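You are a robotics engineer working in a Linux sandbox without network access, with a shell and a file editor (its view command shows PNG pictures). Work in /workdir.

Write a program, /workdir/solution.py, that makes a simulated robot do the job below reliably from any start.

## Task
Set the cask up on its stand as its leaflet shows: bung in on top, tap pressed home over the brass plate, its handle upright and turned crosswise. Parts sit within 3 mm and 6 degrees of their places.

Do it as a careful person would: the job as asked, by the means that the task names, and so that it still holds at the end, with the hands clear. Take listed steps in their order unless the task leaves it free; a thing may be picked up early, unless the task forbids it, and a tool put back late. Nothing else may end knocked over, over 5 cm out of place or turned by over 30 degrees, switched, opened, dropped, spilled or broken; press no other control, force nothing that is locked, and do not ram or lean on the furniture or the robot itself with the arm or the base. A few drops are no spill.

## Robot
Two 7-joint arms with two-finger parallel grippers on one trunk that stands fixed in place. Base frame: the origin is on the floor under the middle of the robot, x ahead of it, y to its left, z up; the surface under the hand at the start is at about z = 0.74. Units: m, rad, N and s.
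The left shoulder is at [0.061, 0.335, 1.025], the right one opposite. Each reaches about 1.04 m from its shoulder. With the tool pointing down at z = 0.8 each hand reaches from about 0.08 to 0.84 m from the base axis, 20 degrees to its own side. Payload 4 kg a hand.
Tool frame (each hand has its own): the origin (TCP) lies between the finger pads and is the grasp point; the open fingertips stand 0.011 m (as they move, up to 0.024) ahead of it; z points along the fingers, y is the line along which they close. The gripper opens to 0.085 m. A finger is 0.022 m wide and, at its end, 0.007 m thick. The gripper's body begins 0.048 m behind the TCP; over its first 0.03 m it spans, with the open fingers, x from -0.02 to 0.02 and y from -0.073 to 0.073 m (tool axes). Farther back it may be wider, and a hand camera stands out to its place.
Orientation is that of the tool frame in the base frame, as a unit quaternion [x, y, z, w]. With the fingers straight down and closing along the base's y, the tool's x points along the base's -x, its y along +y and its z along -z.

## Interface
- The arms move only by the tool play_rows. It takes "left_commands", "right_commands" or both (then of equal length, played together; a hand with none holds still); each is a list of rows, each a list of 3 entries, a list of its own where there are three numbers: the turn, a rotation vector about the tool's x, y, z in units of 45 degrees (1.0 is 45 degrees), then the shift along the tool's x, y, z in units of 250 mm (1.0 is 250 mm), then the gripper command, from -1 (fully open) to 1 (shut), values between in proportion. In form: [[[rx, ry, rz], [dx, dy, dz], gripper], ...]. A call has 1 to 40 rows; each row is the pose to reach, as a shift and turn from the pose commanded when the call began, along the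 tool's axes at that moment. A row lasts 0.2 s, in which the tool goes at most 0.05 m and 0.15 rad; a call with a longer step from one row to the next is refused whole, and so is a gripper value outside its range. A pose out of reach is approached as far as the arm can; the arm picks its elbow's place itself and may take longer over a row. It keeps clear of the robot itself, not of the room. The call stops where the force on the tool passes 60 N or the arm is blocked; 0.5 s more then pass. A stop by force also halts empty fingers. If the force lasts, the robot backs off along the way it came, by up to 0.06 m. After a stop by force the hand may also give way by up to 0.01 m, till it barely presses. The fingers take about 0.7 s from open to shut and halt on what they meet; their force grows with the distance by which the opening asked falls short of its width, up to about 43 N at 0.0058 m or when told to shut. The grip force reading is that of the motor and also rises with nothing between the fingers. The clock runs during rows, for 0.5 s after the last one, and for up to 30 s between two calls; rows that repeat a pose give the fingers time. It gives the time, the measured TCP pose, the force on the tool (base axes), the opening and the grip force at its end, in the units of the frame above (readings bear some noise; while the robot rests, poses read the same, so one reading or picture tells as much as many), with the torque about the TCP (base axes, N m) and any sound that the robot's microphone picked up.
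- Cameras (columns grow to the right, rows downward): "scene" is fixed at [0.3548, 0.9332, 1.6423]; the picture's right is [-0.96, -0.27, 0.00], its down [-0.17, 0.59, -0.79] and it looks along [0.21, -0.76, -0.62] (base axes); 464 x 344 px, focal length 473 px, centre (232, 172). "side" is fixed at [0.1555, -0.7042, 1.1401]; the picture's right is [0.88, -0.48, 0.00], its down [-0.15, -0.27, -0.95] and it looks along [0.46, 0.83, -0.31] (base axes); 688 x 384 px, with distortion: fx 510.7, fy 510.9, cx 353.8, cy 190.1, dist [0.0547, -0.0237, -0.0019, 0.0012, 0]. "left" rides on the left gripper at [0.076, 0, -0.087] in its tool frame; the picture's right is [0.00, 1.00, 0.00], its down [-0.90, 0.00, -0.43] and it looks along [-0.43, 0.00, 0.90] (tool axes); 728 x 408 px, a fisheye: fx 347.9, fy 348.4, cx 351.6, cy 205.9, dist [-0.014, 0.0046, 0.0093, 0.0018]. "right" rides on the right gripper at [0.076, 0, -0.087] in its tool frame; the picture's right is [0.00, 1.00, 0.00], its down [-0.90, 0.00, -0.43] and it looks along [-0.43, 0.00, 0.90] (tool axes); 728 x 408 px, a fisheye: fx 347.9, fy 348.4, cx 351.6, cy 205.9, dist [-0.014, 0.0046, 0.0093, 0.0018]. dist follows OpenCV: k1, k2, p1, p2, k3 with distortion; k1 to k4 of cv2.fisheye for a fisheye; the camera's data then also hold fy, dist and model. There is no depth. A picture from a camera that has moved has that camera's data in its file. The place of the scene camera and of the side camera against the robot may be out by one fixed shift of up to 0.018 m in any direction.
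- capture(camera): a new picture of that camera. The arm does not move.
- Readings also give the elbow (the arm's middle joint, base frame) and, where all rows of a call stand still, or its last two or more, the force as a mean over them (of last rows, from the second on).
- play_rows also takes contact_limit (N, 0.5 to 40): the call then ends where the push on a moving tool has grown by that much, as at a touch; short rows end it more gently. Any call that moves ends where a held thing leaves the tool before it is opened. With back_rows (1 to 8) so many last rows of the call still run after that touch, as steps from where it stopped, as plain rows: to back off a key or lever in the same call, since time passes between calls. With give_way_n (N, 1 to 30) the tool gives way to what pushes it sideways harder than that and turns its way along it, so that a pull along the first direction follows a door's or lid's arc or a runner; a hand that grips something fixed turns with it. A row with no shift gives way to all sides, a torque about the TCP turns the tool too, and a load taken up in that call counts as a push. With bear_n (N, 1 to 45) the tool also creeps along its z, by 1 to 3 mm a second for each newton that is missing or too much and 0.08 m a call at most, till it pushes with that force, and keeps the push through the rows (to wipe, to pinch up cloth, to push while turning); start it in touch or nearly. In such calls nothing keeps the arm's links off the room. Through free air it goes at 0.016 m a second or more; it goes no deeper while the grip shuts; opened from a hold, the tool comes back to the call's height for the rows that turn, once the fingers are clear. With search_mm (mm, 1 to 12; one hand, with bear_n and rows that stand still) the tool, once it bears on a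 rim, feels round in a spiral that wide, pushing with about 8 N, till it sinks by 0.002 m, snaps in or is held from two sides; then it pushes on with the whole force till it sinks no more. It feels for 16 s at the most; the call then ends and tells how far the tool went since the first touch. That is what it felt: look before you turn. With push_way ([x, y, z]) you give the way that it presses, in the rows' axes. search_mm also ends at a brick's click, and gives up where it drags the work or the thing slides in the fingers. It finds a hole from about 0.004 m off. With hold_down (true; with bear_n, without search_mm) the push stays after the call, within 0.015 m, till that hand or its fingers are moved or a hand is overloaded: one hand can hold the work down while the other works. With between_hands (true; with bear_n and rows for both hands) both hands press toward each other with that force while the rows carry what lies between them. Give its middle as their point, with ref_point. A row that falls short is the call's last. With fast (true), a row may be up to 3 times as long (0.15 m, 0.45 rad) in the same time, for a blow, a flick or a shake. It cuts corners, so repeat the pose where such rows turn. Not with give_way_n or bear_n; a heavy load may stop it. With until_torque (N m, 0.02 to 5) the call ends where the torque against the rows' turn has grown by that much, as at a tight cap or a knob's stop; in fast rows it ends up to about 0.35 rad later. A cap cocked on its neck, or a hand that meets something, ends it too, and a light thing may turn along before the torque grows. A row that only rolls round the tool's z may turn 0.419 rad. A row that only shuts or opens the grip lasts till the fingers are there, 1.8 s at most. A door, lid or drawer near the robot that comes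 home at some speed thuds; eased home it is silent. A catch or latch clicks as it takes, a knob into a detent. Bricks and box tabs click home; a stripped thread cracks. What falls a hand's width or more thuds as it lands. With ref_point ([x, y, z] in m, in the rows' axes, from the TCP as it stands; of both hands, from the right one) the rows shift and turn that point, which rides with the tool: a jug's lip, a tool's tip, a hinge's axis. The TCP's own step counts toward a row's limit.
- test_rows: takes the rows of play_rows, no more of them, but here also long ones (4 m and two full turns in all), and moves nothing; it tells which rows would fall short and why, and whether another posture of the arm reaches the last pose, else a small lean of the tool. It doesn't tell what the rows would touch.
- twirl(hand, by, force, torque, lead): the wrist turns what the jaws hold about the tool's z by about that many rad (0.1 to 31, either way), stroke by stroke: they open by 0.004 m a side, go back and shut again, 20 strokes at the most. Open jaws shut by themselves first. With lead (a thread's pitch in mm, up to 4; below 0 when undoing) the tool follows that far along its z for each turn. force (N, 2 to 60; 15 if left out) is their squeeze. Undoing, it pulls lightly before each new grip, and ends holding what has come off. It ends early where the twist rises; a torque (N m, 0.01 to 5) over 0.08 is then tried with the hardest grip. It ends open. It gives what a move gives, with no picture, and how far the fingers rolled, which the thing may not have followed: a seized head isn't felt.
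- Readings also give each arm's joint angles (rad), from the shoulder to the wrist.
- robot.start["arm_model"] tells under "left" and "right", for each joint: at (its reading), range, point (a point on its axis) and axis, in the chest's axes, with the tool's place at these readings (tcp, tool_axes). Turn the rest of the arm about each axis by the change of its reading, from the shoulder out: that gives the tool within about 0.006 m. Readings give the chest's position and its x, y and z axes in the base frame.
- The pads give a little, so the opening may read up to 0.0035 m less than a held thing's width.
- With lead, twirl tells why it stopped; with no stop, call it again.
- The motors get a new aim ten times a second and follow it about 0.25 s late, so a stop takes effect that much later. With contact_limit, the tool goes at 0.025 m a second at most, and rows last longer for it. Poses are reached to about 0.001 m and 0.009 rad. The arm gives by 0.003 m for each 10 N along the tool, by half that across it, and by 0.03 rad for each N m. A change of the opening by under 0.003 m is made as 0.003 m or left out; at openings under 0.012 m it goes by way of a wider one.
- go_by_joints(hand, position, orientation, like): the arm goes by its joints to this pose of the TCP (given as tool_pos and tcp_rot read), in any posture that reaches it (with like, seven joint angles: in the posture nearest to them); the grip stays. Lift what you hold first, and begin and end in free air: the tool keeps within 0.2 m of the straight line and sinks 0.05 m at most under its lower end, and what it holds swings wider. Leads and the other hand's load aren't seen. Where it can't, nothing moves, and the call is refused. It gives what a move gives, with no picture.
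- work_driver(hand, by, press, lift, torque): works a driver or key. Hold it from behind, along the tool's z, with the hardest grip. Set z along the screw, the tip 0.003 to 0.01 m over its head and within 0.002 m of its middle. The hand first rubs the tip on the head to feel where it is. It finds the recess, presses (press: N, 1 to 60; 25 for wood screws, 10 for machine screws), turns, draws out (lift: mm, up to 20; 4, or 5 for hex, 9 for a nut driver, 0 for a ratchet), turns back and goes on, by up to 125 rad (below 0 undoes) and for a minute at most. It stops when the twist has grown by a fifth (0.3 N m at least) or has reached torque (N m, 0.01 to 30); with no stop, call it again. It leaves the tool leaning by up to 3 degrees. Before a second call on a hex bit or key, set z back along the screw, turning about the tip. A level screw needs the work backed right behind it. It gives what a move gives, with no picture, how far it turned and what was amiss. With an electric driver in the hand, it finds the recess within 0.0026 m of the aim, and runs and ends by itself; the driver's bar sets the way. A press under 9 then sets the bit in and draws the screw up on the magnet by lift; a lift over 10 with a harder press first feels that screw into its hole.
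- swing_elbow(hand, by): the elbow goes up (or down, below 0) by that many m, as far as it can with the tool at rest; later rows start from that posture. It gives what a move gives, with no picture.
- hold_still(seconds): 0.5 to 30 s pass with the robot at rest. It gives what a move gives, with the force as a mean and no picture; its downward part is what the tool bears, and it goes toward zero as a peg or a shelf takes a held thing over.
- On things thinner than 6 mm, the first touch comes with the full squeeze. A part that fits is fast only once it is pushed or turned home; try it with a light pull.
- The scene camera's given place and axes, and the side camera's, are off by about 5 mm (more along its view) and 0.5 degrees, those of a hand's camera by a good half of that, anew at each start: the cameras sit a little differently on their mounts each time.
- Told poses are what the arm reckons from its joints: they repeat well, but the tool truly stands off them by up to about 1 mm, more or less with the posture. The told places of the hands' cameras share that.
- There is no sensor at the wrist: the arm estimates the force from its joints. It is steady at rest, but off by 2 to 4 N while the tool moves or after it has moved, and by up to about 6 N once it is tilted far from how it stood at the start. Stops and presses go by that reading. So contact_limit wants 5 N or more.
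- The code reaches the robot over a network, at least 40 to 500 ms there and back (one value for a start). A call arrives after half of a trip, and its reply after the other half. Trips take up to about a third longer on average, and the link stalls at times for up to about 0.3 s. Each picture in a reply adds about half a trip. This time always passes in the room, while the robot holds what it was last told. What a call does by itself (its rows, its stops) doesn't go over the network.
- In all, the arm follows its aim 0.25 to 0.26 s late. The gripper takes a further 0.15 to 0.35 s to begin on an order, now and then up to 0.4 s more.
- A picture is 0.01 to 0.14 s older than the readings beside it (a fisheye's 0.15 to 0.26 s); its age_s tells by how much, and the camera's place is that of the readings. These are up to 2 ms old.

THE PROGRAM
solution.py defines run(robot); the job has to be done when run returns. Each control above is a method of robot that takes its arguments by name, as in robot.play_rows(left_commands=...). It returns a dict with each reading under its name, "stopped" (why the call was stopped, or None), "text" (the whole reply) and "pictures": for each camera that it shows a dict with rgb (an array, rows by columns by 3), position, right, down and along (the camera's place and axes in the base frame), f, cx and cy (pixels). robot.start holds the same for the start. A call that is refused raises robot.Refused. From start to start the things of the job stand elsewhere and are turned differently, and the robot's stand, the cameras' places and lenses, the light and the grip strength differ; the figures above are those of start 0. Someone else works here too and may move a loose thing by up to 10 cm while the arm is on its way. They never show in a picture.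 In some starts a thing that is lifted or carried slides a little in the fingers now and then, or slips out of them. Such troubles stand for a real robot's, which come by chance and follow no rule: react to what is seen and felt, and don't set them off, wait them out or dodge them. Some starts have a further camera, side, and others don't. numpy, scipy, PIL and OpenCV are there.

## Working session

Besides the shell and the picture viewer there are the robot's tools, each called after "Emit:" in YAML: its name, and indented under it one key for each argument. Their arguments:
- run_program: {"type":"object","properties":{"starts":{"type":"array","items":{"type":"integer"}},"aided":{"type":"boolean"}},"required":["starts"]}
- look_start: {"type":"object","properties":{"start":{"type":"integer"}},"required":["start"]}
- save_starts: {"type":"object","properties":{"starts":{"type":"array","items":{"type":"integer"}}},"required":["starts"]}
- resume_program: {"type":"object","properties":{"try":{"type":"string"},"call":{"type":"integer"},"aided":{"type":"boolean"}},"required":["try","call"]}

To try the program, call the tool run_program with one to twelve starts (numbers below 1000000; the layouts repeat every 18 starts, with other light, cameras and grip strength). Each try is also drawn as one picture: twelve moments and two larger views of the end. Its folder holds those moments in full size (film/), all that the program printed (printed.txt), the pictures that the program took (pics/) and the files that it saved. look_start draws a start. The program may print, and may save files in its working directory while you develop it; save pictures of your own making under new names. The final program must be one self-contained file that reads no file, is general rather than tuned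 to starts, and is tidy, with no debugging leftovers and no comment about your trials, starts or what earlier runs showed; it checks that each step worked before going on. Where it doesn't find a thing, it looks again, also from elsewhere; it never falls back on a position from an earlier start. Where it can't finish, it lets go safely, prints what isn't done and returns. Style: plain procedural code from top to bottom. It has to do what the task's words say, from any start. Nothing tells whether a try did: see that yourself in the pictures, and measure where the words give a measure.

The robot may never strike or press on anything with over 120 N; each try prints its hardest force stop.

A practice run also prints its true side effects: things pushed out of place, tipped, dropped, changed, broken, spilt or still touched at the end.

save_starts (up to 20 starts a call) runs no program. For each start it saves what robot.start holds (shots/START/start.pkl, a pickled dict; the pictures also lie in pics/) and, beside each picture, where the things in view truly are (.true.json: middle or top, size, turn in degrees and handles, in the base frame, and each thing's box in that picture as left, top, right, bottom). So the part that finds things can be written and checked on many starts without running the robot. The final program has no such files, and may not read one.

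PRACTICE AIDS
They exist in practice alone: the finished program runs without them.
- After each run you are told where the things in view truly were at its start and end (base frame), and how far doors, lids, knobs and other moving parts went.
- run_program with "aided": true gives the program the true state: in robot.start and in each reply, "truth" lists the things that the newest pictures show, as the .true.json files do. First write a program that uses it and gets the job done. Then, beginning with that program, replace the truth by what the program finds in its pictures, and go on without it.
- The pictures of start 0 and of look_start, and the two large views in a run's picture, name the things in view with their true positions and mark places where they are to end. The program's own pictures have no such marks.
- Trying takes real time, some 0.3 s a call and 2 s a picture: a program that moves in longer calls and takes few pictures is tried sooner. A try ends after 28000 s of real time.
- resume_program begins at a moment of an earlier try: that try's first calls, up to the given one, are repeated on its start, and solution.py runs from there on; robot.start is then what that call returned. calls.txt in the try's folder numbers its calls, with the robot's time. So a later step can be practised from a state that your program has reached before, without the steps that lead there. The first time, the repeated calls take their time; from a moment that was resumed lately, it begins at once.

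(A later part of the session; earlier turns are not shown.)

```bash
cd /workdir; cat src/e_*.py src/f_*.py src/g_*.py
```

```text
# ---------------------------------------------------------------- moving

class Trouble(Exception):
    """A step did not go as it should."""


def note(reply):
    """Takes over a reply's readings; held parts ride with their hand."""
    now.update(reply)
    for hand, (name, grasp, _) in held.items():
        world[name] = tool(hand) @ grasp


def tool(hand):
    pose = shift(bias[hand] + now[hand + '_tool_pos'])
    pose[:3, :3] = Rotation.from_quat(now[hand + '_tcp_rot']).as_matrix()
    return pose


def force(hand):
    return vec(*now[hand + '_wrist_force'])


def width(hand):
    return now[hand + '_width']


def wrist_angles(hand, pose):
    """A tool pose's yaw, counted within the range of that wrist, and its lean (a rotation vector)."""
    quaternion = Rotation.from_matrix((pose @ DOWN)[:3, :3]).as_quat()
    middle = 115 * SIDE[hand]
    yaw = (np.degrees(2 * np.arctan2(quaternion[2], quaternion[3])) - middle + 180) % 360 + middle - 180
    return yaw, Rotation.from_matrix((pose @ DOWN @ turn(Z, -yaw))[:3, :3]).as_rotvec()


def between(hand, a, b, share):
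    (yaw_a, lean_a), (yaw_b, lean_b) = wrist_angles(hand, a), wrist_angles(hand, b)
    upright = placed(turn(Z, yaw_a + share * (yaw_b - yaw_a)) @ DOWN, a[:3, 3])
    return nudged(upright, np.r_[share * (b[:3, 3] - a[:3, 3]), lean_a + share * (lean_b - lean_a)])


def stretch(hand, a, b, pace):
    """How many rows it takes from a to b, at pace m a row."""
    (yaw_a, lean_a), (yaw_b, lean_b) = wrist_angles(hand, a), wrist_angles(hand, b)
    angle = np.radians(abs(yaw_b - yaw_a)) + np.linalg.norm(lean_b - lean_a)
    return max(1, int(np.ceil(max(apart(a, b)[0] / pace, angle / min(0.14, 7 * pace)) - 1e-6)))


def as_rows(start, poses, opening):
    twists = [difference(np.eye(4), inverse(start) @ pose) for pose in poses]
    jaws = float(np.clip(1 - 2 * opening / WIDE, -1, 1))
    return [[(t[3:] / (np.pi / 4)).tolist(), (t[:3] / 0.25).tolist(), jaws] for t in twists]


def drive(ways, pace=0.04, rest=0):
    """Takes each hand's aim through its list of poses, both in step. Returns whether nothing stopped it."""
    rows = {hand: [] for hand in ways}
    for leg in range(max(map(len, ways.values()))):
        ends = {hand: (([aim[hand]] + way)[min(leg, len(way))], way[min(leg, len(way) - 1)])
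                for hand, way in ways.items()}
        count = max(stretch(hand, a, b, pace) for hand, (a, b) in ends.items())
        for hand, (a, b) in ends.items():
            rows[hand] += [between(hand, a, b, (k + 1) / count) for k in range(count)]
    rows = {hand: poses + poses[-1:] * rest for hand, poses in rows.items()}
    for first in range(0, max(map(len, rows.values())), 40):
        note(robot.play_rows(**{hand + '_commands': as_rows(aim[hand], poses[first:first + 40], asked[hand])
                                for hand, poses in rows.items()}))
        if now['stopped']:
            aim.update({hand: tool(hand) for hand in SIDE})
            return False
        aim.update({hand: poses[first:first + 40][-1] for hand, poses in rows.items()})
    return True


def move(hand, *poses, pace=0.04, rest=0):
    """Moves a hand through free air and checks that it arrives."""
    if not drive({hand: list(poses)}, pace, rest):
        raise Trouble('the %s arm was stopped: %s' % (hand, now['stopped']))
    off, angle = apart(tool(hand), poses[-1])
    if off > 0.006 or angle > 4:
        aim[hand] = tool(hand)
        raise Trouble('the %s hand did not reach its pose' % hand)


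def settle(hand, pose, within=0.0003, tries=4):
    """Corrects a hand's aim till the hand is measured at the pose."""
    for _ in range(tries):
        off, angle = apart(tool(hand), pose)
        if off < within and angle < 600 * within:
            break
        if not drive({hand: [nudged(aim[hand], difference(tool(hand), pose))]}, pace=0.005):
            raise Trouble('the %s arm was stopped: %s' % (hand, now['stopped']))


def jaws(hand, opening):
    asked[hand] = opening
    drive({hand: [aim[hand]]}, rest=3)


def reachable(hand, poses):
    """Whether the arm can follow these poses from where it is."""
    rows = []
    for a, b in zip([aim[hand]] + poses, poses):
        count = 1 + stretch(hand, a, b, 0.1) // 10
        rows += [between(hand, a, b, (k + 1) / count) for k in range(count)]
    try:
        reply = robot.test_rows(**{hand + '_commands': as_rows(aim[hand], rows, asked[hand])})
    except robot.Refused:
        return False
    return 'fall short' not in reply['text']


def look(hand):
    note(robot.hold_still(seconds=0.5))
    picture = robot.capture(camera=hand)['pictures'][hand]
    return make_view(hand, picture, {h: (shift(-bias[h]) @ tool(h), width(h)) for h in SIDE})


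def viewpoint(target, yaw, lean, away):
    """The tool pose from which its camera sees the target in the upper middle of the picture."""
    pose = turn(Z, yaw) @ turn(Y, -lean) @ DOWN
    return placed(pose, target - apply(pose, vec(0.076, 0, -0.087) + away * vec(-0.33, 0, 0.944)))


# ---------------------------------------------------------------- keeping clear

@cache
def hand_points(millimetres):
    """Points on the surface of a hand with that opening."""
    points = []
    for middle, half in hand_boxes(millimetres / 1000):
        step = 0.005 if max(half) < 0.02 else 0.016
        lattice = np.stack(np.meshgrid(*[np.linspace(-1, 1, 2 + int(2 * h / step)) for h in half]), -1).reshape(-1, 3)
        points.append(middle + lattice[np.abs(lattice).max(1) > 0.999] * half)
    return np.vstack(points)


def gaps(pose, opening, ignore=(), load=None):
    """The room between a hand at this pose (with a load: its name and grasp) and each thing."""
    points = hand_points(round(opening * 1000))
    if load:
        points = np.vstack([points, apply(load[1], EDGES[kind(load[0])][:, :3])])
    points = apply(pose, points)
    room = {'table': points[:, 2].min() - TABLE}
    for name, place in world.items():
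        if name not in ignore:
            near = points[points[:, 2] < 0.81] if name in ('board', 'plinth') else points
            if SIZE[kind(name)] < 0.1:
                near = points[np.linalg.norm(points - place[:3, 3], axis=1) < SIZE[kind(name)] + 0.03]
            room[name] = distance(name, apply(inverse(place), near)).min() if len(near) else 0.03
    return room


def tightness(*rooms):
    """A cost for passing close to things; infinite where the hand would touch one."""
    least = [min(room.get(name, 1) for room in rooms) for name in set().union(*rooms)]
    return np.inf if min(least) < 0.001 else sum(3 * max(0, 1 - gap / 0.007) ** 2 for gap in least)


def room_for(hand, pose):
    """The least room between a hand at this pose, with what it holds, and the things or the other hand."""
    load = held.get(hand)
    opening = width(hand) if load else max(width(hand), asked[hand])
    room = list(gaps(pose, opening, load[:1] if load else (), load).values())
    if apart(pose, tool(other(hand)))[0] < 0.35:
        points = apply(inverse(tool(other(hand))) @ pose, hand_points(round(opening * 1000)))
        room += [box_distance(points, *solid).min() for solid in hand_boxes(width(other(hand)))]
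    return min(room)


def route(hand, start, end):
    """The lowest way from start to end that rises, crosses clear of everything and comes down."""
    top = max(start[2, 3], end[2, 3])
    for height in np.arange(top, max(top, 1.0) + 0.01, 0.02):
        a, b = (placed(pose, (pose[0, 3], pose[1, 3], height)) for pose in (start, end))
        count = stretch(hand, a, b, 0.025)
        if all(room_for(hand, between(hand, a, b, k / count)) > 0.014 for k in range(count + 1)):
            break
    return [a, b, end]


def travel(hand, end, pace=0.04):
    """Takes a hand over the parts to a pose, by another posture of the arm if need be."""
    way = route(hand, aim[hand], end)
    if reachable(hand, way):
        move(hand, *way, pace=pace)
        return
    high = [placed(pose, (pose[0, 3], pose[1, 3], max(pose[2, 3], 1.0))) for pose in (aim[hand], end)]
    way = [high[0], parking(hand), high[1], end]
    if not reachable(hand, way):
        raise Trouble('the %s hand cannot get where it is needed' % hand)
    move(hand, *way, pace=pace)


def parking(hand):
    return shift(0.4, 0.05 + 0.38 * SIDE[hand], 1.06) @ turn(Z, 70 * SIDE[hand]) @ DOWN


def park(hand):
    if apart(aim[hand], parking(hand))[0] > 0.01:
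        move(hand, *route(hand, aim[hand], parking(hand))[:2], parking(hand))


def other(hand):
    return 'left' if hand == 'right' else 'right'


# ---------------------------------------------------------------- looking round

def look_at(hand, target, yaw, lean, away):
    """A list with one picture of the target, or an empty one if the hand cannot get there."""
    pose = viewpoint(target, yaw, lean, away)
    while room_for(hand, pose) < 0.025 and pose[2, 3] < 1.1:
        pose = shift(0, 0, 0.02) @ pose
    way = route(hand, aim[hand], pose)
    if not reachable(hand, way):
        return []
    park(other(hand))
    move(hand, *way)
    return [look(hand)]


def look_round(target, away):
    """Pictures of a spot from three sides."""
    hand = next(iter(held), 'right' if target[1] < world['board'][1, 3] + 0.1 else 'left')
    views = []
    for yaw, lean in sorted(((15, 5), (95, 0), (175, -15)),
                            key=lambda v: abs(v[0] - abs(wrist_angles(hand, aim[hand])[0]))):
        views += look_at(hand, target, yaw * SIDE[hand], lean, away)
    return views


def on_board(x, y, z=0.015):
    return apply(world['board'], vec(x, y, z))


def find(name, views=(), near=None):
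    """Finds a part: in the given pictures, then in new ones near its last place, then all over the table."""
    spots = [on_board(x, y) for x, y in ((0, -0.26), (0, 0.26), (0, 0), (0.15, -0.42), (0.15, 0.42))]
    if near is not None:
        spots = [near] + sorted(spots, key=lambda spot: np.linalg.norm(spot - near))
    best = 0, world.get(name)
    for spot in spots:
        views = list(views) or look_round(vec(*spot[:2], 0.77), 0.32)
        support = search(views, name, spot - (0.24, 0.17, 0), spot + (0.24, 0.17, 0))
        if 0 < support < 0.72:
            views = look_round(world[name][:3, 3], 0.22)
            support = search(views, name, world[name][:3, 3] - 0.02, world[name][:3, 3] + 0.02)
        if support > best[0]:
            best = support, world[name]
        if support > 0.72:
            if name == 'cask':
                refit(views, name, loose(3, 1, 5, 3))
            return
        views = ()
    if best[1] is not None:
        world[name] = best[1]
    if best[0] < 0.6:
        raise Trouble('the %s is nowhere to be seen' % name)


def find_board():
    """Finds the board with the plinth on it, from above."""
    for x, height in ((0.37, 1.09), (0.3, 1.12), (0.45, 1.1)):
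        drive({hand: [shift(x, 0.05 + 0.19 * side, height) @ turn(Z, 8 * side) @ DOWN]
               for hand, side in SIDE.items()})
        views = [look(hand) for hand in SIDE]
        if search(views, 'plinth', (0.25, -0.25), (0.75, 0.35), 0.5):
            middle = world['plinth'][:3, 3]
            if search(views, 'board', middle - 0.02, middle + 0.02, 0.5) or search(views, 'board', middle - 0.12, middle + 0.12, 0.5):
                return views
    raise Trouble('the board and the plinth are nowhere to be seen')


def calibrate(hand, views):
    """Corrects a hand camera's mount from its pictures of the plinth and the board."""
    own = [view for view in views if view['hand'] == hand]
    for name, height in (('board', 0.005), ('plinth', 0.019)):
        world[name] = shift(*world[name][:2, 3], TABLE + height) @ turn(Z, heading(world[name]))
    fit(own, {'plinth': loose(5, 0, 0, 2), 'board': loose(5, 0.3, 0, 2)}, (12, 9, 6, 4, 3, 2, 2), calibrate=hand)


def survey():
    """Calibrates both hand cameras and finds every part."""
    views = find_board()
    for hand, x, y, yaw, lean, away in (
            ('left', 0.06, 0.1, 10, 20, 0.42), ('left', 0, 0.04, 90, 0, 0.3), ('left', 0, 0.04, 170, -10, 0.3),
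            ('right', 0.06, -0.16, -10, 20, 0.4), ('right', 0.02, -0.22, -90, 0, 0.33),
            ('right', 0.06, -0.22, -180, -15, 0.33), ('right', 0, 0, -170, -10, 0.26),
            ('right', 0, 0, -90, 0, 0.26), ('right', 0, 0, -10, 0, 0.26)):
        views += look_at(hand, on_board(x, y), yaw, lean, away)
    calibrate('left', views)
    by_left = world['plinth']
    calibrate('right', views)
    bias['left'] = world['plinth'][:3, 3] - by_left[:3, 3]
    aim['left'] = shift(bias['left']) @ aim['left']
    if search(views, 'leaflet', on_board(0.18, -0.25), on_board(0.36, 0.25), 0.6) < 0.6:
        world['leaflet'] = world['board'] @ shift(0.22, 0, -0.005)
    usual = {'cask': (0, 0.22), 'first cradle': (0.105, -0.2), 'second cradle': (0.03, -0.2), 'tap': (-0.089, -0.16)}
    missing = [name for name, place in usual.items()
               if search(views, name, on_board(*place) - 0.012, on_board(*place) + 0.012) < 0.7]
    for name in missing:
        world.pop(name, None)
    for name in missing + ['bung', 'handle']:
        if search(views, name, on_board(-0.17, -0.39), on_board(0.17, 0.39)) < 0.72:
            find(name, near=world[name][:3, 3] if name in world else None)
    refit(views, 'cask', loose(3, 1, 5, 3))
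```

```bash
cd /workdir; cat src/h_*.py src/i_*.py
```

```text
# ---------------------------------------------------------------- taking a part

# where the pads can take a part: the closing axis, the point between them and the width there
GRIPS = {
    'cradle': [(X, (0, 0, -0.006), 0.012), (Z, (0, 0, -0.011), 0.04)],
    'tap': [(Y, (-0.018, 0, 0), 0.022), (Z, (-0.018, 0, 0), 0.022), (X, (0, 0, 0), 0.058)],
    'handle': [(Y, (0, 0, 0.0162), 0.0355), (X, (0, 0, 0.0162), 0.0126)],
    'bung': [(turn(Z, angle)[:3, 0], (0, 0, 0.0063), 0.032) for angle in range(0, 180, 15)],
}


def awkwardness(hand, pose):
    """A cost for holding the hand in that pose; infinite beyond the wrist's range."""
    lean = np.degrees(np.arccos(np.clip(-pose[2, 2], -1, 1)))
    if lean > 62:
        return np.inf
    yaw = wrist_angles(hand, pose)[0] * SIDE[hand]
    if not -25 < yaw < 245:
        return np.inf
    return (lean / 30) ** 2 + max(0, abs(yaw - 100) - 85) / 40 + 4 * max(0, SIDE[hand] * (0.2 - pose[1, 3]))


def grip_frames(name):
    """The ways to point a hand at a part: tool axes at the point between the pads, and the width."""
    for axis, middle, span in GRIPS[kind(name)]:
        for closing in (axis, -axis):
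            for angle in np.add.outer((0, 90, 180, 270), (0, 10, 20, 30, 45, 60, 70, 80)).ravel():
                fingers = apply(turn(closing, angle), X if axis[2] else Z)
                frame = shift(middle)
                frame[:3, :3] = np.c_[np.cross(closing, fingers), closing, fingers]
                yield frame, span


def snugness(pose, opening, ignore=()):
    """The tightness of a hand's way in to a pose, along its fingers."""
    return tightness(*[gaps(pose @ shift(0, 0, -back), opening, ignore) for back in (0, 0.015, 0.035)])


def grip_options(name, frame, span):
    """The clear ways to take a part along a grip frame: cost, tool pose in the part's frame, opening."""
    options = []
    for depth in (0.009, 0.006, 0.003):
        for aside in (0, 0.004, -0.004, 0.0075, -0.0075) if kind(name) != 'bung' else (0,):
            hold = frame @ shift(aside, 0, depth - finger_reach(span))
            for margin in (0.008, 0.004):
                cost = snugness(world[name] @ hold, span + 2 * margin)
                if cost < np.inf:
                    options.append((cost + 150 * (0.009 - depth) + 60 * abs(aside), hold, span + 2 * margin))
                if cost < 0.5:
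                    break
    return options


def choose_grasp(name, goals, best_yaw=None):
    """The best grasp that takes a part to one of the goals: hand, grasp, width, opening, goal; or None."""
    frames, options, queue = list(grip_frames(name)), {}, []
    for index, (frame, _) in enumerate(frames):
        for hand in SIDE:
            first = awkwardness(hand, world[name] @ frame)
            for goal in goals if first < np.inf else ():
                cost = first + awkwardness(hand, goal @ frame) + 0.3 * len(setbacks) * chance.random()
                if cost < np.inf:
                    if best_yaw is not None:
                        cost += abs(wrist_angles(hand, goal @ frame)[0] * SIDE[hand] - best_yaw) / 50
                    queue.append((cost, chance.random(), hand, index, goal, None))
    heapq.heapify(queue)
    tests = 0
    while queue and tests < 30 and len(options) < 120:
        cost, _, hand, index, goal, option = heapq.heappop(queue)
        frame, span = frames[index]
        if option is None:
            if index not in options:
                options[index] = grip_options(name, frame, span)
            best = np.inf
            for candidate in sorted(options[index], key=lambda o: o[0]):
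                if candidate[0] < best:
                    total = candidate[0] + snugness(goal @ candidate[1], span + 0.008, [name])
                    if total < best:
                        best, option = total, candidate
            if option is not None:
                heapq.heappush(queue, (cost + best, chance.random(), hand, index, goal, option))
        else:
            tests += 1
            _, hold, opening = option
            ends = [[shift(0, 0, 0.08) @ pose @ hold, pose @ hold] for pose in (world[name], goal)]
            if reachable(hand, ends[0] + ends[0][:1] + ends[1]):
                return hand, inverse(hold), span, opening, goal
    return None


def confirm(views, name, freedom):
    """Corrects a part's pose from pictures, or reports that it is no longer there."""
    if not refit(views, name, freedom):
        doubted.add(name)
        raise Trouble('the %s is not where it was' % name)


def check_neighbours(view, name):
    """Makes sure that the other loose parts in the picture have stayed where they were."""
    for neighbour in STEPS:
        near = np.linalg.norm(world[neighbour][:3, 3] - world[name][:3, 3]) < 0.2
        if near and neighbour != name and neighbour not in done:
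            if len(visible_outline(view, neighbour, world[neighbour])[0]) > 40:
                before = world[neighbour]
                if not refit([view], neighbour, loose(2, 0.3, 0.3, 3), 0.35):
                    doubted.add(neighbour)
                    raise Trouble('the %s is not where it was' % neighbour)
                world[neighbour] = before


def pick(name, hand, grasp, span, opening):
    """Takes a part as planned and lifts it."""
    planned = world[name]
    park(other(hand))
    asked[hand] = opening
    travel(hand, planned @ inverse(grasp) @ shift(0, 0, -0.05))
    views = [look(hand)]
    confirm(views, name, loose(3, 0.5, 1, 4))
    check_neighbours(views[0], name)
    target = world[name] @ inverse(grasp)
    if apart(planned, world[name])[0] > 0.008 or snugness(target, opening) == np.inf:
        raise Trouble('the %s stands a little otherwise than planned' % name)
    move(hand, target @ shift(0, 0, -0.035), target, pace=0.015)
    views.append(look(hand))
    confirm(views, name, loose(1, 1, 0.5, 2))
    settle(hand, world[name] @ inverse(grasp), 0.0005)
    slack = difference(grasp, inverse(tool(hand)) @ world[name])
    jaws(hand, 0)
    if abs(width(hand) - span) > 0.004:
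        doubted.add(name)
        raise Trouble('the fingers did not close on the %s' % name)
    held[hand] = name, nudged(grasp, slack * (1, 0, 1, 0, 1, 0)), span
    move(hand, shift(0, 0, 0.03) @ aim[hand], pace=0.01)


def check_grip(hand, views):
    """Measures how the held part sits between the pads, from pictures taken as the hand now stands."""
    name, _, span = held[hand]
    expected, axes = world[name], block_diag(*[tool(hand)[:3, :3]] * 2)
    firm = np.diag([0.0004, 0.0003, 0.0004, 0.004, 0.012, 0.004])
    slack = np.diag([0.0005 if len(views) == 1 else 0.003, 0.0004, 0.003, 0.006, 0.06, 0.006])
    best = fit(views, {name: axes @ firm}, (3, 2, 2))[name] + (0.1 if len(views) == 1 else -0.05), world[name]
    for x, z, angle in product((0, -0.005, 0.005), (0, 0.004, 0.008, -0.004), (0, -0.2, 0.2)):
        if best[0] > 0.86:
            break
        world[name] = nudged(expected, axes @ vec(x, 0, z, 0, angle, 0))
        support = fit(views, {name: axes @ slack}, (8, 5, 3, 2, 2))[name] - 0.02 * np.count_nonzero((x, z, angle))
        best = max(best, (support, world[name]), key=lambda result: result[0])
    world[name] = best[1] if best[0] > 0.5 else expected
    held[hand] = name, inverse(tool(hand)) @ world[name], span


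def let_go(hand):
    """Opens the fingers a little and draws the hand back along them. Returns a picture from there."""
    span = held.pop(hand)[2]
    jaws(hand, span + 0.009)
    move(hand, tool(hand) @ shift(0, 0, -0.015), pace=0.008)
    move(hand, aim[hand] @ shift(0, 0, -0.035), pace=0.02)
    return look(hand)


def advance(hand, way, length, lag=0.004):
    """Feels the hand along a way in short steps, till it lags behind its aim. Returns how far it went."""
    start, start_aim = tool(hand)[:3, 3], aim[hand]
    for sent in np.linspace(0, length, 1 + int(np.ceil(length / 0.004)))[1:]:
        if not drive({hand: [shift(sent * way) @ start_aim]}, pace=0.002):
            raise Trouble('the %s arm was stopped: %s' % (hand, now['stopped']))
        gone = (tool(hand)[:3, 3] - start) @ way
        if sent - gone > lag:
            break
    return gone


def free_spot(name):
    """A roomy place on the board, not far from the part."""
    grid = np.stack(np.meshgrid(np.arange(-0.11, 0.12, 0.01), np.arange(-0.33, 0.34, 0.01), [0.012]), -1).reshape(-1, 3)
    spots = apply(world['board'], grid)
    room = np.min([box_distance(grid, *fixture) for fixture in FIXTURES]
                  + [distance(thing, apply(inverse(pose), spots)) - 0.02 * (thing in ('plinth', 'cask'))
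                     for thing, pose in world.items() if thing not in (name, 'board')], 0)
    away = np.linalg.norm(spots - world[name][:3, 3], axis=1) + np.abs(spots[:, 0] - 0.5)
    return spots[np.argmax(np.minimum(room, SIZE[kind(name)] + 0.03) - 0.04 * away)] - 0.007 * Z


def resting_poses(name, rest):
    """The poses in which a part can lie in that way on a free spot."""
    spot = free_spot(name) + rest[1] * Z
    return [placed(turn(Z, yaw) @ rest[0] @ twin, spot) for yaw in range(0, 360, 30) for twin in TWINS[kind(name)][:2]]


def put_down(hand, goal):
    """Sets the held part down in that pose."""
    name = held[hand][0]
    travel(hand, shift(0, 0, 0.03) @ goal @ inverse(held[hand][1]), pace=0.025)
    check_grip(hand, [look(hand)])
    above = shift(0, 0, 0.005) @ goal @ inverse(held[hand][1])
    move(hand, above, pace=0.01)
    settle(hand, above, 0.0006)
    advance(hand, -Z, 0.012, 0.002)
    confirm([let_go(hand)], name, loose(3, 0.5, 2, 4))


def put_away(hand):
    """Sets the held part down on a free spot, in the handiest way that its grasp allows."""
    name, grasp, _ = held[hand]
    for rest in RESTS[kind(name)]:
        goals = resting_poses(name, rest)
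        costs = [awkwardness(hand, goal @ inverse(grasp)) for goal in goals]
        for index in np.argsort(costs)[:12]:
            pose = goals[index] @ inverse(grasp)
            if costs[index] + snugness(pose, width(hand) + 0.008, [name]) < np.inf:
                if reachable(hand, route(hand, aim[hand], pose)):
                    put_down(hand, goals[index])
                    return
    raise Trouble('there is no place to put the %s down' % name)


def set_aside(name):
    """Moves a part to a free spot, and stands it as nearly upright as one grasp allows."""
    for rest in RESTS[kind(name)]:
        plan = choose_grasp(name, resting_poses(name, rest))
        if plan:
            pick(name, *plan[:4])
            put_down(plan[0], plan[4])
            return
    doubted.add(name)
    raise Trouble('there is no way to take the %s' % name)


# ---------------------------------------------------------------- fitting a part

# the points round its aim at which a part is tried in its hole, in mm
PROBES = [(0, 0), (0, 0)] + [(r * np.cos(a), r * np.sin(a)) for r, n in ((0.6, 6), (1.2, 6), (1.8, 8))
                             for a in np.arange(n) * 2 * np.pi / n]


def seat(name):
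    host, place = STEPS[name]
    return world[host] @ place


def misfit(name):
    """How far a part is from its place, in m and degrees."""
    if name == 'bung':
        cosine = world[name][:3, 2] @ seat(name)[:3, 2]
        return apart(world[name], seat(name))[0], np.degrees(np.arccos(np.clip(cosine, -1, 1)))
    return min((apart(world[name] @ twin, seat(name)) for twin in TWINS[kind(name)]), key=lambda off: off[1])


def entering(hand, twin, out, aside=(0, 0)):
    """The tool pose at which the held part is that far out of its place, and aside (mm) of its line."""
    name, grasp, _ = held[hand]
    axis = ENTRY[kind(name)][0]
    offset = -out * axis + (aside[0] * Y + aside[1] * np.cross(axis, Y)) / 1000
    return seat(name) @ shift(offset) @ twin @ inverse(grasp)


def overlooking(hand, pose):
    """A pose above and beside the given one, from which the fingers do not hide what lies under that."""
    forward = -unit(pose[:3, 0] * (1, 1, 0))
    return shift(0.06 * forward + 0.035 * SIDE[hand] * np.cross(Z, forward) + 0.08 * Z) @ pose


def stand_by(hand):
    """Brings the other hand to where it sees the held part from the side. Returns whether it got there."""
    helper, target = other(hand), world[held[hand][0]][:3, 3]
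    across = (wrist_angles(hand, aim[hand])[0] * SIDE[helper] + 45) % 180 - 45
    asked[helper] = 0.02
    for yaw, tilt, away in product((np.clip(across, 5, 95), 50), (30, 20), (0.2, 0.24)):
        pose = turn(Z, yaw * SIDE[helper]) @ turn(X, -tilt * SIDE[helper]) @ DOWN
        sight = unit(vec(-0.25, -0.7 * SIDE[helper], 1))
        pose = placed(pose, target - apply(pose, vec(0.076, 0, -0.087) + away * sight))
        if room_for(helper, pose) > 0.015:
            way = route(helper, aim[helper], pose)
            if reachable(helper, way):
                move(helper, *way)
                return True
    return False


def side_view(hand, host):
    """A picture by the other hand, its place corrected so that it shows the host where this hand saw it."""
    view, known = look(other(hand)), world[host]
    seen = refit([view], host, loose(2, 2, 0.05, 0.05))
    view['told'] = shift(known[:3, 3] - world[host][:3, 3]) @ view['told']
    world[host] = known
    return [view] if seen else []


def line_up(hand, twin):
    """Brings the held part before its hole and measures both, each from two places."""
    name = held[hand][0]
    host, depth = STEPS[name][0], ENTRY[kind(name)][1]
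    travel(hand, overlooking(hand, entering(hand, twin, depth + 0.014)), pace=0.025)
    views = [look(hand)]
    confirm(views, host, loose(3, 1, 1, 2))
    check_grip(hand, views)
    near = entering(hand, twin, depth + 0.014)
    move(hand, placed(near, (*near[:2, 3], aim[hand][2, 3])), near, pace=0.015)
    beside = stand_by(hand)
    views.append(look(hand))
    confirm(views, host, loose(2, 1.5, 1, 1))
    check_grip(hand, views[1:] + (side_view(hand, host) if beside else []))
    if snugness(entering(hand, twin, 0), width(hand) + 0.004, [name]) == np.inf:
        raise Trouble('the %s has slid too far in the fingers' % name)


def feel_in(hand, twin, probes):
    """Tries the held part in its hole at one point after another. Returns whether it went in."""
    name = held[hand][0]
    axis, depth = ENTRY[kind(name)]
    way = seat(name)[:3, :3] @ axis
    for aside in probes:
        start = entering(hand, twin, depth + 0.003, aside)
        move(hand, start, pace=0.005)
        settle(hand, start, 0.00025)
        if advance(hand, way, depth + 0.009) > 0.003 + depth / 2:
            return True
        move(hand, shift(-0.002 * way) @ start, pace=0.005)
    return False


def back_stop(hand):
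    """Sets a hand's open fingers behind the cask's far rim."""
    frame = level(world['cask']) @ shift(0.075, 0, 0)
    asked[hand] = 0.076
    for tilt, lean in ((35, 8), (50, 8), (35, 4), (50, 4), (20, 8), (35, 0)):
        pose = frame @ turn(X, -tilt * SIDE[hand]) @ turn(Y, lean) @ DOWN @ shift(-0.011, 0, -0.014)
        behind = shift(0.012 * frame[:3, 0]) @ pose
        way = route(hand, aim[hand], behind @ shift(0, 0, -0.07)) + [behind]
        if reachable(hand, way + [pose]):
            move(hand, *way[:-1])
            move(hand, behind, shift(0.004 * frame[:3, 0]) @ pose, pace=0.015)
            advance(hand, -frame[:3, 0], 0.0055, 0.002)
            return
    raise Trouble('the %s hand cannot get behind the cask' % hand)


def press_home(hand, twin):
    """Presses the tap in while the other hand holds the cask against it. Returns whether it snapped."""
    helper, way = other(hand), world['cask'][:3, 0]
    anchor = {h: tool(h)[:3, 3] for h in SIDE}
    home = entering(hand, twin, 0.001)[:3, 3] + seat('cask')[:3, 3] - world['cask'][:3, 3]
    for _ in range(25):
        common = np.clip(0.6 * (home - tool(hand)[:3, 3]) @ way, -0.001, 0.001)
        steps = {}
        for h, inward in ((hand, 0.002), (helper, -0.002)):
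            off = anchor[h] - tool(h)[:3, 3]
            steps[h] = [shift(0.6 * (off - (off @ way) * way) + (common + inward) * way) @ aim[h]]
        moving = drive(steps, pace=0.001)
        snapped = 'snap' in now['text']
        closed = (tool(hand)[:3, 3] - anchor[hand] - tool(helper)[:3, 3] + anchor[helper]) @ way
        if snapped or not moving or -force(hand) @ way > 48 or closed > 0.008:
            break
    drive({h: [tool(h)] for h in SIDE}, pace=0.003)
    return snapped


def withdraw(helper):
    """Takes the hand away from behind the cask."""
    move(helper, shift(0.012 * world['cask'][:3, 0]) @ tool(helper), pace=0.006)
    move(helper, aim[helper] @ shift(0, 0, -0.07))


def is_seated(name):
    off, angle = misfit(name)
    return off < 0.0018 and angle < 1.6 if name == 'cask' else off < 0.0022 and angle < 4.5


def fit_part(name):
    """Takes a part and puts it into its place."""
    host = STEPS[name][0]
    plan = choose_grasp(name, [seat(name) @ twin for twin in TWINS[kind(name)]], 90 if kind(name) == 'cradle' else 5)
    if not plan:
        set_aside(name)
        return
    hand, helper, twin = plan[0], other(plan[0]), inverse(seat(name)) @ plan[4]
    pick(name, *plan[:4])
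    for probes in (PROBES[:4], PROBES[:8], PROBES[8:14], PROBES[14:]):
        line_up(hand, twin)
        if name == 'tap':
            back_stop(helper)
        entered = feel_in(hand, twin, probes)
        if name == 'tap':
            if entered and not press_home(hand, twin):
                print('NO SNAP')
            withdraw(helper)
        park(helper)
        if entered:
            break
        move(hand, entering(hand, twin, ENTRY[kind(name)][1] + 0.014), pace=0.01)
    else:
        raise Trouble('the %s does not go into its hole' % name)
    if name == 'bung':
        advance(hand, -Z, 0.02, 0.016)
    drive({hand: [tool(hand)]}, pace=0.003)
    views = [let_go(hand)]
    move(hand, shift(0, 0, 0.03) @ aim[hand], overlooking(hand, shift(0, 0, -0.04) @ aim[hand]), pace=0.025)
    views.append(look(hand))
    for thing in dict.fromkeys(('plinth', host)):
        confirm(views, thing, loose(2, 0.5, 0.1 if thing == 'plinth' else 2, 1))
    confirm(views, name, loose(2, 2, 3, 2))
    if not is_seated(name):
        raise Trouble('the %s does not sit right' % name)
    done.add(name)
    if host == 'cask' and not is_seated(host):
        done.discard(host)
```

```bash
cd /workdir; cat src/j_*.py src/k_*.py; cat w/hook.py w/mk.sh w/lg.sh w/tr.py w/sub.py
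```

```text
# ---------------------------------------------------------------- carrying the cask

def level(pose):
    """The cask's pose without its roll."""
    return placed(turn(Z, heading(pose)), pose[:3, 3])


def roll(pose):
    return np.degrees(np.arctan2(pose[2, 1], pose[2, 2]))


def cupping(frame, away):
    """The poses of both hands under the cask's flanks, that far from its axis."""
    return {hand: frame @ shift(0, side * away, -0.006) @ turn(X, -37 * side) @ turn(Z, 90 * side) @ DOWN
            for hand, side in SIDE.items()}


def move_both(*stages, pace=0.04):
    if not drive({hand: [stage[hand] for stage in stages] for hand in SIDE}, pace):
        raise Trouble('the arms were stopped: %s' % now['stopped'])


def shifted(change, poses):
    return {hand: change @ pose for hand, pose in poses.items()}


def squeeze(frame):
    """How hard the hands press the cask between them."""
    return (force('left') - force('right')) @ frame[:3, 1] / 2


def even_out(frame, tighter=0.0):
    """Corrects both aims till the hands stand evenly about the frame; their squeeze stays or grows."""
    across = frame[:3, 1]
    errors = {hand: pose[:3, 3] - tool(hand)[:3, 3] for hand, pose in cupping(frame, 0).items()}
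    inward = (errors['right'] - errors['left']) @ across / 2 - tighter
    move_both({hand: shift(errors[hand] + side * inward * across) @ aim[hand] for hand, side in SIDE.items()}, pace=0.003)


def look_at_cask(freedom):
    views = [look(hand) for hand in SIDE]
    confirm(views, 'cask', freedom)
    return views


def cup_cask():
    """Takes the cask between both hands. Returns the frame in which they hold it."""
    asked.update(left=0.04, right=0.04)
    for attempt in range(3):
        frame = level(world['cask']) @ turn(X, np.clip(roll(world['cask']) / 2, -10, 10))
        above = shifted(shift(0, 0, 0.08), cupping(frame, 0.085))
        if attempt and max(apart(aim[hand], above[hand])[0] for hand in SIDE) < 0.005:
            break
        ways = {hand: route(hand, aim[hand], above[hand]) for hand in SIDE}
        move_both(*[{hand: ways[hand][k] for hand in SIDE} for k in range(3)])
        look_at_cask(loose(3, 1, 5, 3))
    move_both(above, cupping(frame, 0.081), pace=0.02)
    look_at_cask(loose(1, 0.5, 0.1, 0.3))
    if apart(frame, world['cask'])[0] > 0.004:
        raise Trouble('the cask has moved')
    idle = squeeze(frame)
    move_both(cupping(frame, 0.072), pace=0.003)
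    for _ in range(9):
        even_out(frame, 0.003)
        if squeeze(frame) - idle > 20:
            return frame
    doubted.add('cask')
    raise Trouble('the hands did not meet the cask')


def bear(frame, pose, pace=0.007):
    """Moves the frame in which the hands hold the cask to a pose. Returns pictures of the cask there."""
    change = pose @ inverse(frame)
    move_both(shifted(change, aim), pace=pace)
    even_out(pose)
    world['cask'] = change @ world['cask']
    return look_at_cask(loose(3, 4, 0.3, 2))


def lay_down(frame):
    """Lowers the cask till the hands no longer bear it, and takes them away."""
    borne = force('left')[2] + force('right')[2]
    for _ in range(10):
        move_both(shifted(shift(0, 0, -0.002), aim), pace=0.002)
        if force('left')[2] + force('right')[2] - borne > 7:
            break
    world['cask'] = shift(0, 0, (tool('left')[2, 3] + tool('right')[2, 3]) / 2 + 0.006 - frame[2, 3]) @ world['cask']
    for away in (0.0005, 0.01):
        move_both({hand: shift(side * away * frame[:3, 1]) @ tool(hand) for hand, side in SIDE.items()}, pace=0.004)
    move_both({hand: shift(0.004 * side * frame[:3, 1] + 0.07 * Z) @ aim[hand] for hand, side in SIDE.items()}, pace=0.02)


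def carry_cask():
    """Lifts the cask with both hands and lays it into the cradles, bung hole up."""
    frame = cup_cask()
    height = seat('cask')[2, 3] + (0.036 if misfit('cask')[0] > 0.015 else 0.008)
    lifted = placed(frame, (*frame[:2, 3], height))
    bear(frame, lifted)
    spin = roll(frame) - np.clip(roll(world['cask']), -20, 20)
    frame = placed(level(seat('cask')), (*seat('cask')[:2, 3], height)) @ turn(X, spin)
    views = bear(lifted, frame)
    for gap in (0.007, 0.004):
        confirm(views, 'plinth', loose(3, 0.5, 0.1, 1))
        before, frame = frame, shift(0, 0, gap) @ level(seat('cask')) @ inverse(level(world['cask'])) @ frame
        views = bear(before, frame, pace=0.004)
    lay_down(frame)
    confirm(look_at_cask(loose(2, 1, 4, 1)), 'plinth', loose(2, 0.5, 0.1, 1))
    if is_seated('cask'):
        done.add('cask')


# ---------------------------------------------------------------- the job

def back_off():
    """Frees both hands from whatever they were doing and raises them."""
    for hand in SIDE:
        if hand in held and abs(width(hand) - held[hand][2]) > 0.004:
            doubted.add(held.pop(hand)[0])
        aim_at = tool(hand)
        if hand not in held and asked[hand] == 0:
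            jaws(hand, min(WIDE, width(hand) + 0.012))
        if aim_at[2, 3] < 0.95:
            drive({hand: [aim_at @ shift(0, 0, -0.04)]}, pace=0.01)


def review(name):
    """Finds a part again whose place is in doubt: where it was, in its seat, or elsewhere."""
    last = world[name]
    views = look_round(vec(*last[:2, 3], 0.78), 0.28)
    if name in STEPS and np.linalg.norm(last[:3, 3] - seat(name)[:3, 3]) < 0.08:
        for host in ('plinth', 'cask', 'tap'):
            if host == 'plinth' or host in done:
                world[host] = seat(host) if host == 'tap' else world[host]
                refit(views, host, loose(5, 1, 0.1 if host == 'plinth' else 3, 3))
        world[name] = seat(name)
        if refit(views, name, loose(2, 3, 3, 2), 0.7):
            return
    world[name] = last
    if not refit(views, name, loose(3, 1, 2, 4), 0.72):
        done.discard(name)
        find(name, views, last[:3, 3])


def run(interface):
    global robot
    robot = interface
    note(robot.start)
    for hand in SIDE:
        bias[hand], mount[hand], asked[hand] = np.zeros(3), np.eye(4), WIDE
        aim[hand] = tool(hand)
    survey()
    while len(setbacks) < 3 and len(done) < len(STEPS):
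        name = next(name for name in STEPS if name not in done)
        try:
            for part in STEPS:
                if part in done and part != 'cask':
                    world[part] = seat(part)
            for part in sorted(doubted):
                review(part)
                doubted.discard(part)
            for hand in list(held):
                put_away(hand)
            if name == 'cask':
                carry_cask()
            else:
                fit_part(name)
        except Trouble as trouble:
            print(trouble)
            setbacks.append(name)
            back_off()
    for hand in SIDE:
        park(hand)


import pickle as _pk, time, traceback
_n=[0]; LOG=open('log.txt','w',buffering=1)
def L(*a): print('%.0f'%now.get('clock',0),*a,file=LOG)
def r1(v,k=1000): return np.round(np.asarray(v)*k,1).tolist()
_look=look
def look(hand):
    v=_look(hand); r=robot.cap; p=r['pictures'][hand]; v['truth']=r.get('truth'); v['n']=_n[0]
    _pk.dump({'pic':{'rgb':cv2.imencode('.png',p['rgb'])[1]},'view':{k:x for k,x in v.items() if k!='image'},'bias':dict(bias),'truth':r.get('truth'),'world':dict(world),'mount':dict(mount),'held':dict(held),'clock':now['clock']},open('v%03d.pkl'%_n[0],'wb'))
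    _n[0]+=1
    return v
def vs_truth(views,name):
    T=[t for v in views for t in v['truth'] or [] if t['name'].split()[-1]==kind(name)]
    if not T: return ''
    t=min(T[::-1],key=lambda t:round(np.linalg.norm(world[name][:3,3]-t['centre']),2))
    return 'err %s tilt %s'%(r1(world[name][:3,3]-t['centre']),t['tilt'])
def ps(T): return '%s %s'%(np.round(T[:3,3]*1000,1).tolist(),np.round(np.degrees(Rotation.from_matrix(T[:3,:3]).as_rotvec()),1).tolist())
def tw(t): return '%s %s'%(r1(t[:3]),r1(t[3:],57.3))
def extra(r): return [l for l in r['text'].split('\n') if not l.startswith(('left_','right_','chest','clock')) and 'joints allow' not in l and l.strip()]
class Spy:
    def __init__(s,r): s.r=r; s.start=r.start; s.Refused=r.Refused; s.last=''; s.calls=0
    def __getattr__(s,n):
        f=getattr(s.r,n)
        def g(**k):
            try: o=f(**k)
            except s.Refused as e: L('REFUSED',n,e); raise
            s.calls+=1
            if n=='capture': s.cap=o
            if n=='test_rows': s.last=o['text']
            elif n!='capture':
                x=[l[:150] for l in o['text'].split('\n') if l.startswith(('heard','stopped'))]
                if x or o['stopped']: L('    !!',s.calls,x,o['stopped'])
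            return o
        return g
def wrap(name,after=None,before=None):
    f=globals()[name]
    def g(*a,**k):
        b=before(*a,**k) if before else None; t=time.time()
        o=f(*a,**k)
        if after: L(after(o,b,time.time()-t,*a,**k))
        return o
    globals()[name]=g
_fit=fit; LAST={}
def fit(*a,**k):
    s=_fit(*a,**k); LAST.update(s); return s
wrap('search',lambda o,b,t,views,name,*a,**k:'  search %s: %.2f (%d views, %.0fs)'%(name,o,len(views),t))
wrap('refit',lambda o,b,t,views,name,*a,**k:'  refit %s v%s %s %.2f d %s %s'%(name,[v['n'] for v in views][-3:],o,LAST.get(name,0),tw(difference(b,world[name])),vs_truth(views,name)),lambda views,name,*a,**k:world[name])
wrap('choose_grasp',lambda o,b,t,name,*a:'plan %s %.0fs '%(name,t)+('none' if not o else '%s open %.0f hold %s pick yaw %.0f %s goal yaw %.0f %s'%(o[0],o[3]*1000,r1(inverse(o[1])[:3,3]),*[x for P in(world[name],o[4]) for y,l in [wrist_angles(o[0],P@inverse(o[1]))] for x in (y,r1(l[:2],57.3))])))
wrap('check_grip',lambda o,b,t,hand,views:'  grip v%s %.2f %.0fs w %.1f d %s %s'%([v['n'] for v in views],LAST[held[hand][0]],t,1000*width(hand),tw(difference(b,held[hand][1])),vs_truth(views,held[hand][0])),lambda hand,views:held[hand][1])
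wrap('advance',lambda o,b,t,hand,way,length,*a:'  advance %s gone %.1f of %.1f lag %s F %s moved %s'%(hand,o*1000,length*1000,r1(aim[hand][:3,3]-tool(hand)[:3,3]),r1(force(hand),1),r1(tool(hand)[:3,3]-b[:3,3])),lambda hand,*a:tool(hand))
wrap('misfit',lambda o,b,t,name:'MISFIT %s %.1f mm %.1f deg %s'%(name,o[0]*1000,o[1],r1(apply(inverse(seat(name)),world[name][:3,3]))))
wrap('reachable',lambda o,b,t,hand,poses:'  reach %s %s'%(hand,o or robot.last[:200]))
VERB=[False]
_drive=drive
def drive(ways,pace=0.04,rest=0):
    o=_drive(ways,pace,rest)
    if len(ways)==2 and pace<0.01: L('    two',*['%s p %s lag %s F %s'%(h[0],r1(tool(h)[:3,3]),r1(aim[h][:3,3]-tool(h)[:3,3]),r1(force(h),1)) for h in SIDE])
    return o
_print=print
def print(*a,**k):
    if 'file' not in k: L('PRINT',*a)
    _print(*a,**k)
_run=run
def run(r):
    t=time.time()
    try: _run(Spy(r))
    except Exception: L(traceback.format_exc()); print('CRASH',traceback.format_exc()[-600:])
    print('%.0f s robot, %.0f s real, done %s setbacks %s'%(now['clock'],time.time()-t,len(done),setbacks))
#!/bin/bash
cd /workdir; cat src/[a-y]_*.py "$@" > solution.py; python3 -c "import ast;ast.parse(open('solution.py').read())"
#!/bin/bash
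# lg.sh RUN from to [pattern to drop]
d=$(ls -d /workdir/runs/$1* | head -1)
awk -v a=$2 -v b=$3 '$1+0>=a && $1+0<=b || $1+0==0' $d/log.txt | grep -v -e "reach .* True" -e "    two" -e "${4:-zzzz}" | sed 's/, / /g; s/ True//; s/-0\.0\b/0/g; s/\b0\.0\b/0/g' | cut -c1-170
"""tr.py RUN from to names..."""
import sys,pickle,glob
d=glob.glob('/workdir/runs/%s*'%sys.argv[1])[0]; last=None
for n in range(int(sys.argv[2]),int(sys.argv[3])+1):
    try: v=pickle.load(open('%s/v%03d.pkl'%(d,n),'rb'))
    except FileNotFoundError: break
    s=' | '.join('%s %s %.0f %.0f'%(t['name'].split()[-1],[round(c*1000) for c in t['centre']],t['yaw'],t['tilt']) for t in v['truth'] or [] if t['name'].split()[-1] in sys.argv[4:])
    if s!=last and s: print(n,'%.0f'%v['clock'],s); last=s
def sub(p,a,b):
    p='/workdir/'+p; s=open(p).read(); assert s.count(a)==1,(p,s.count(a),a); open(p,'w').write(s.replace(a,b))
def block(p,start,end,new):
    p='/workdir/'+p; s=open(p).read(); a=s.index(start); b=s.index(end,a+1) if end else len(s); open(p,'w').write(s[:a]+new+s[b:])
```

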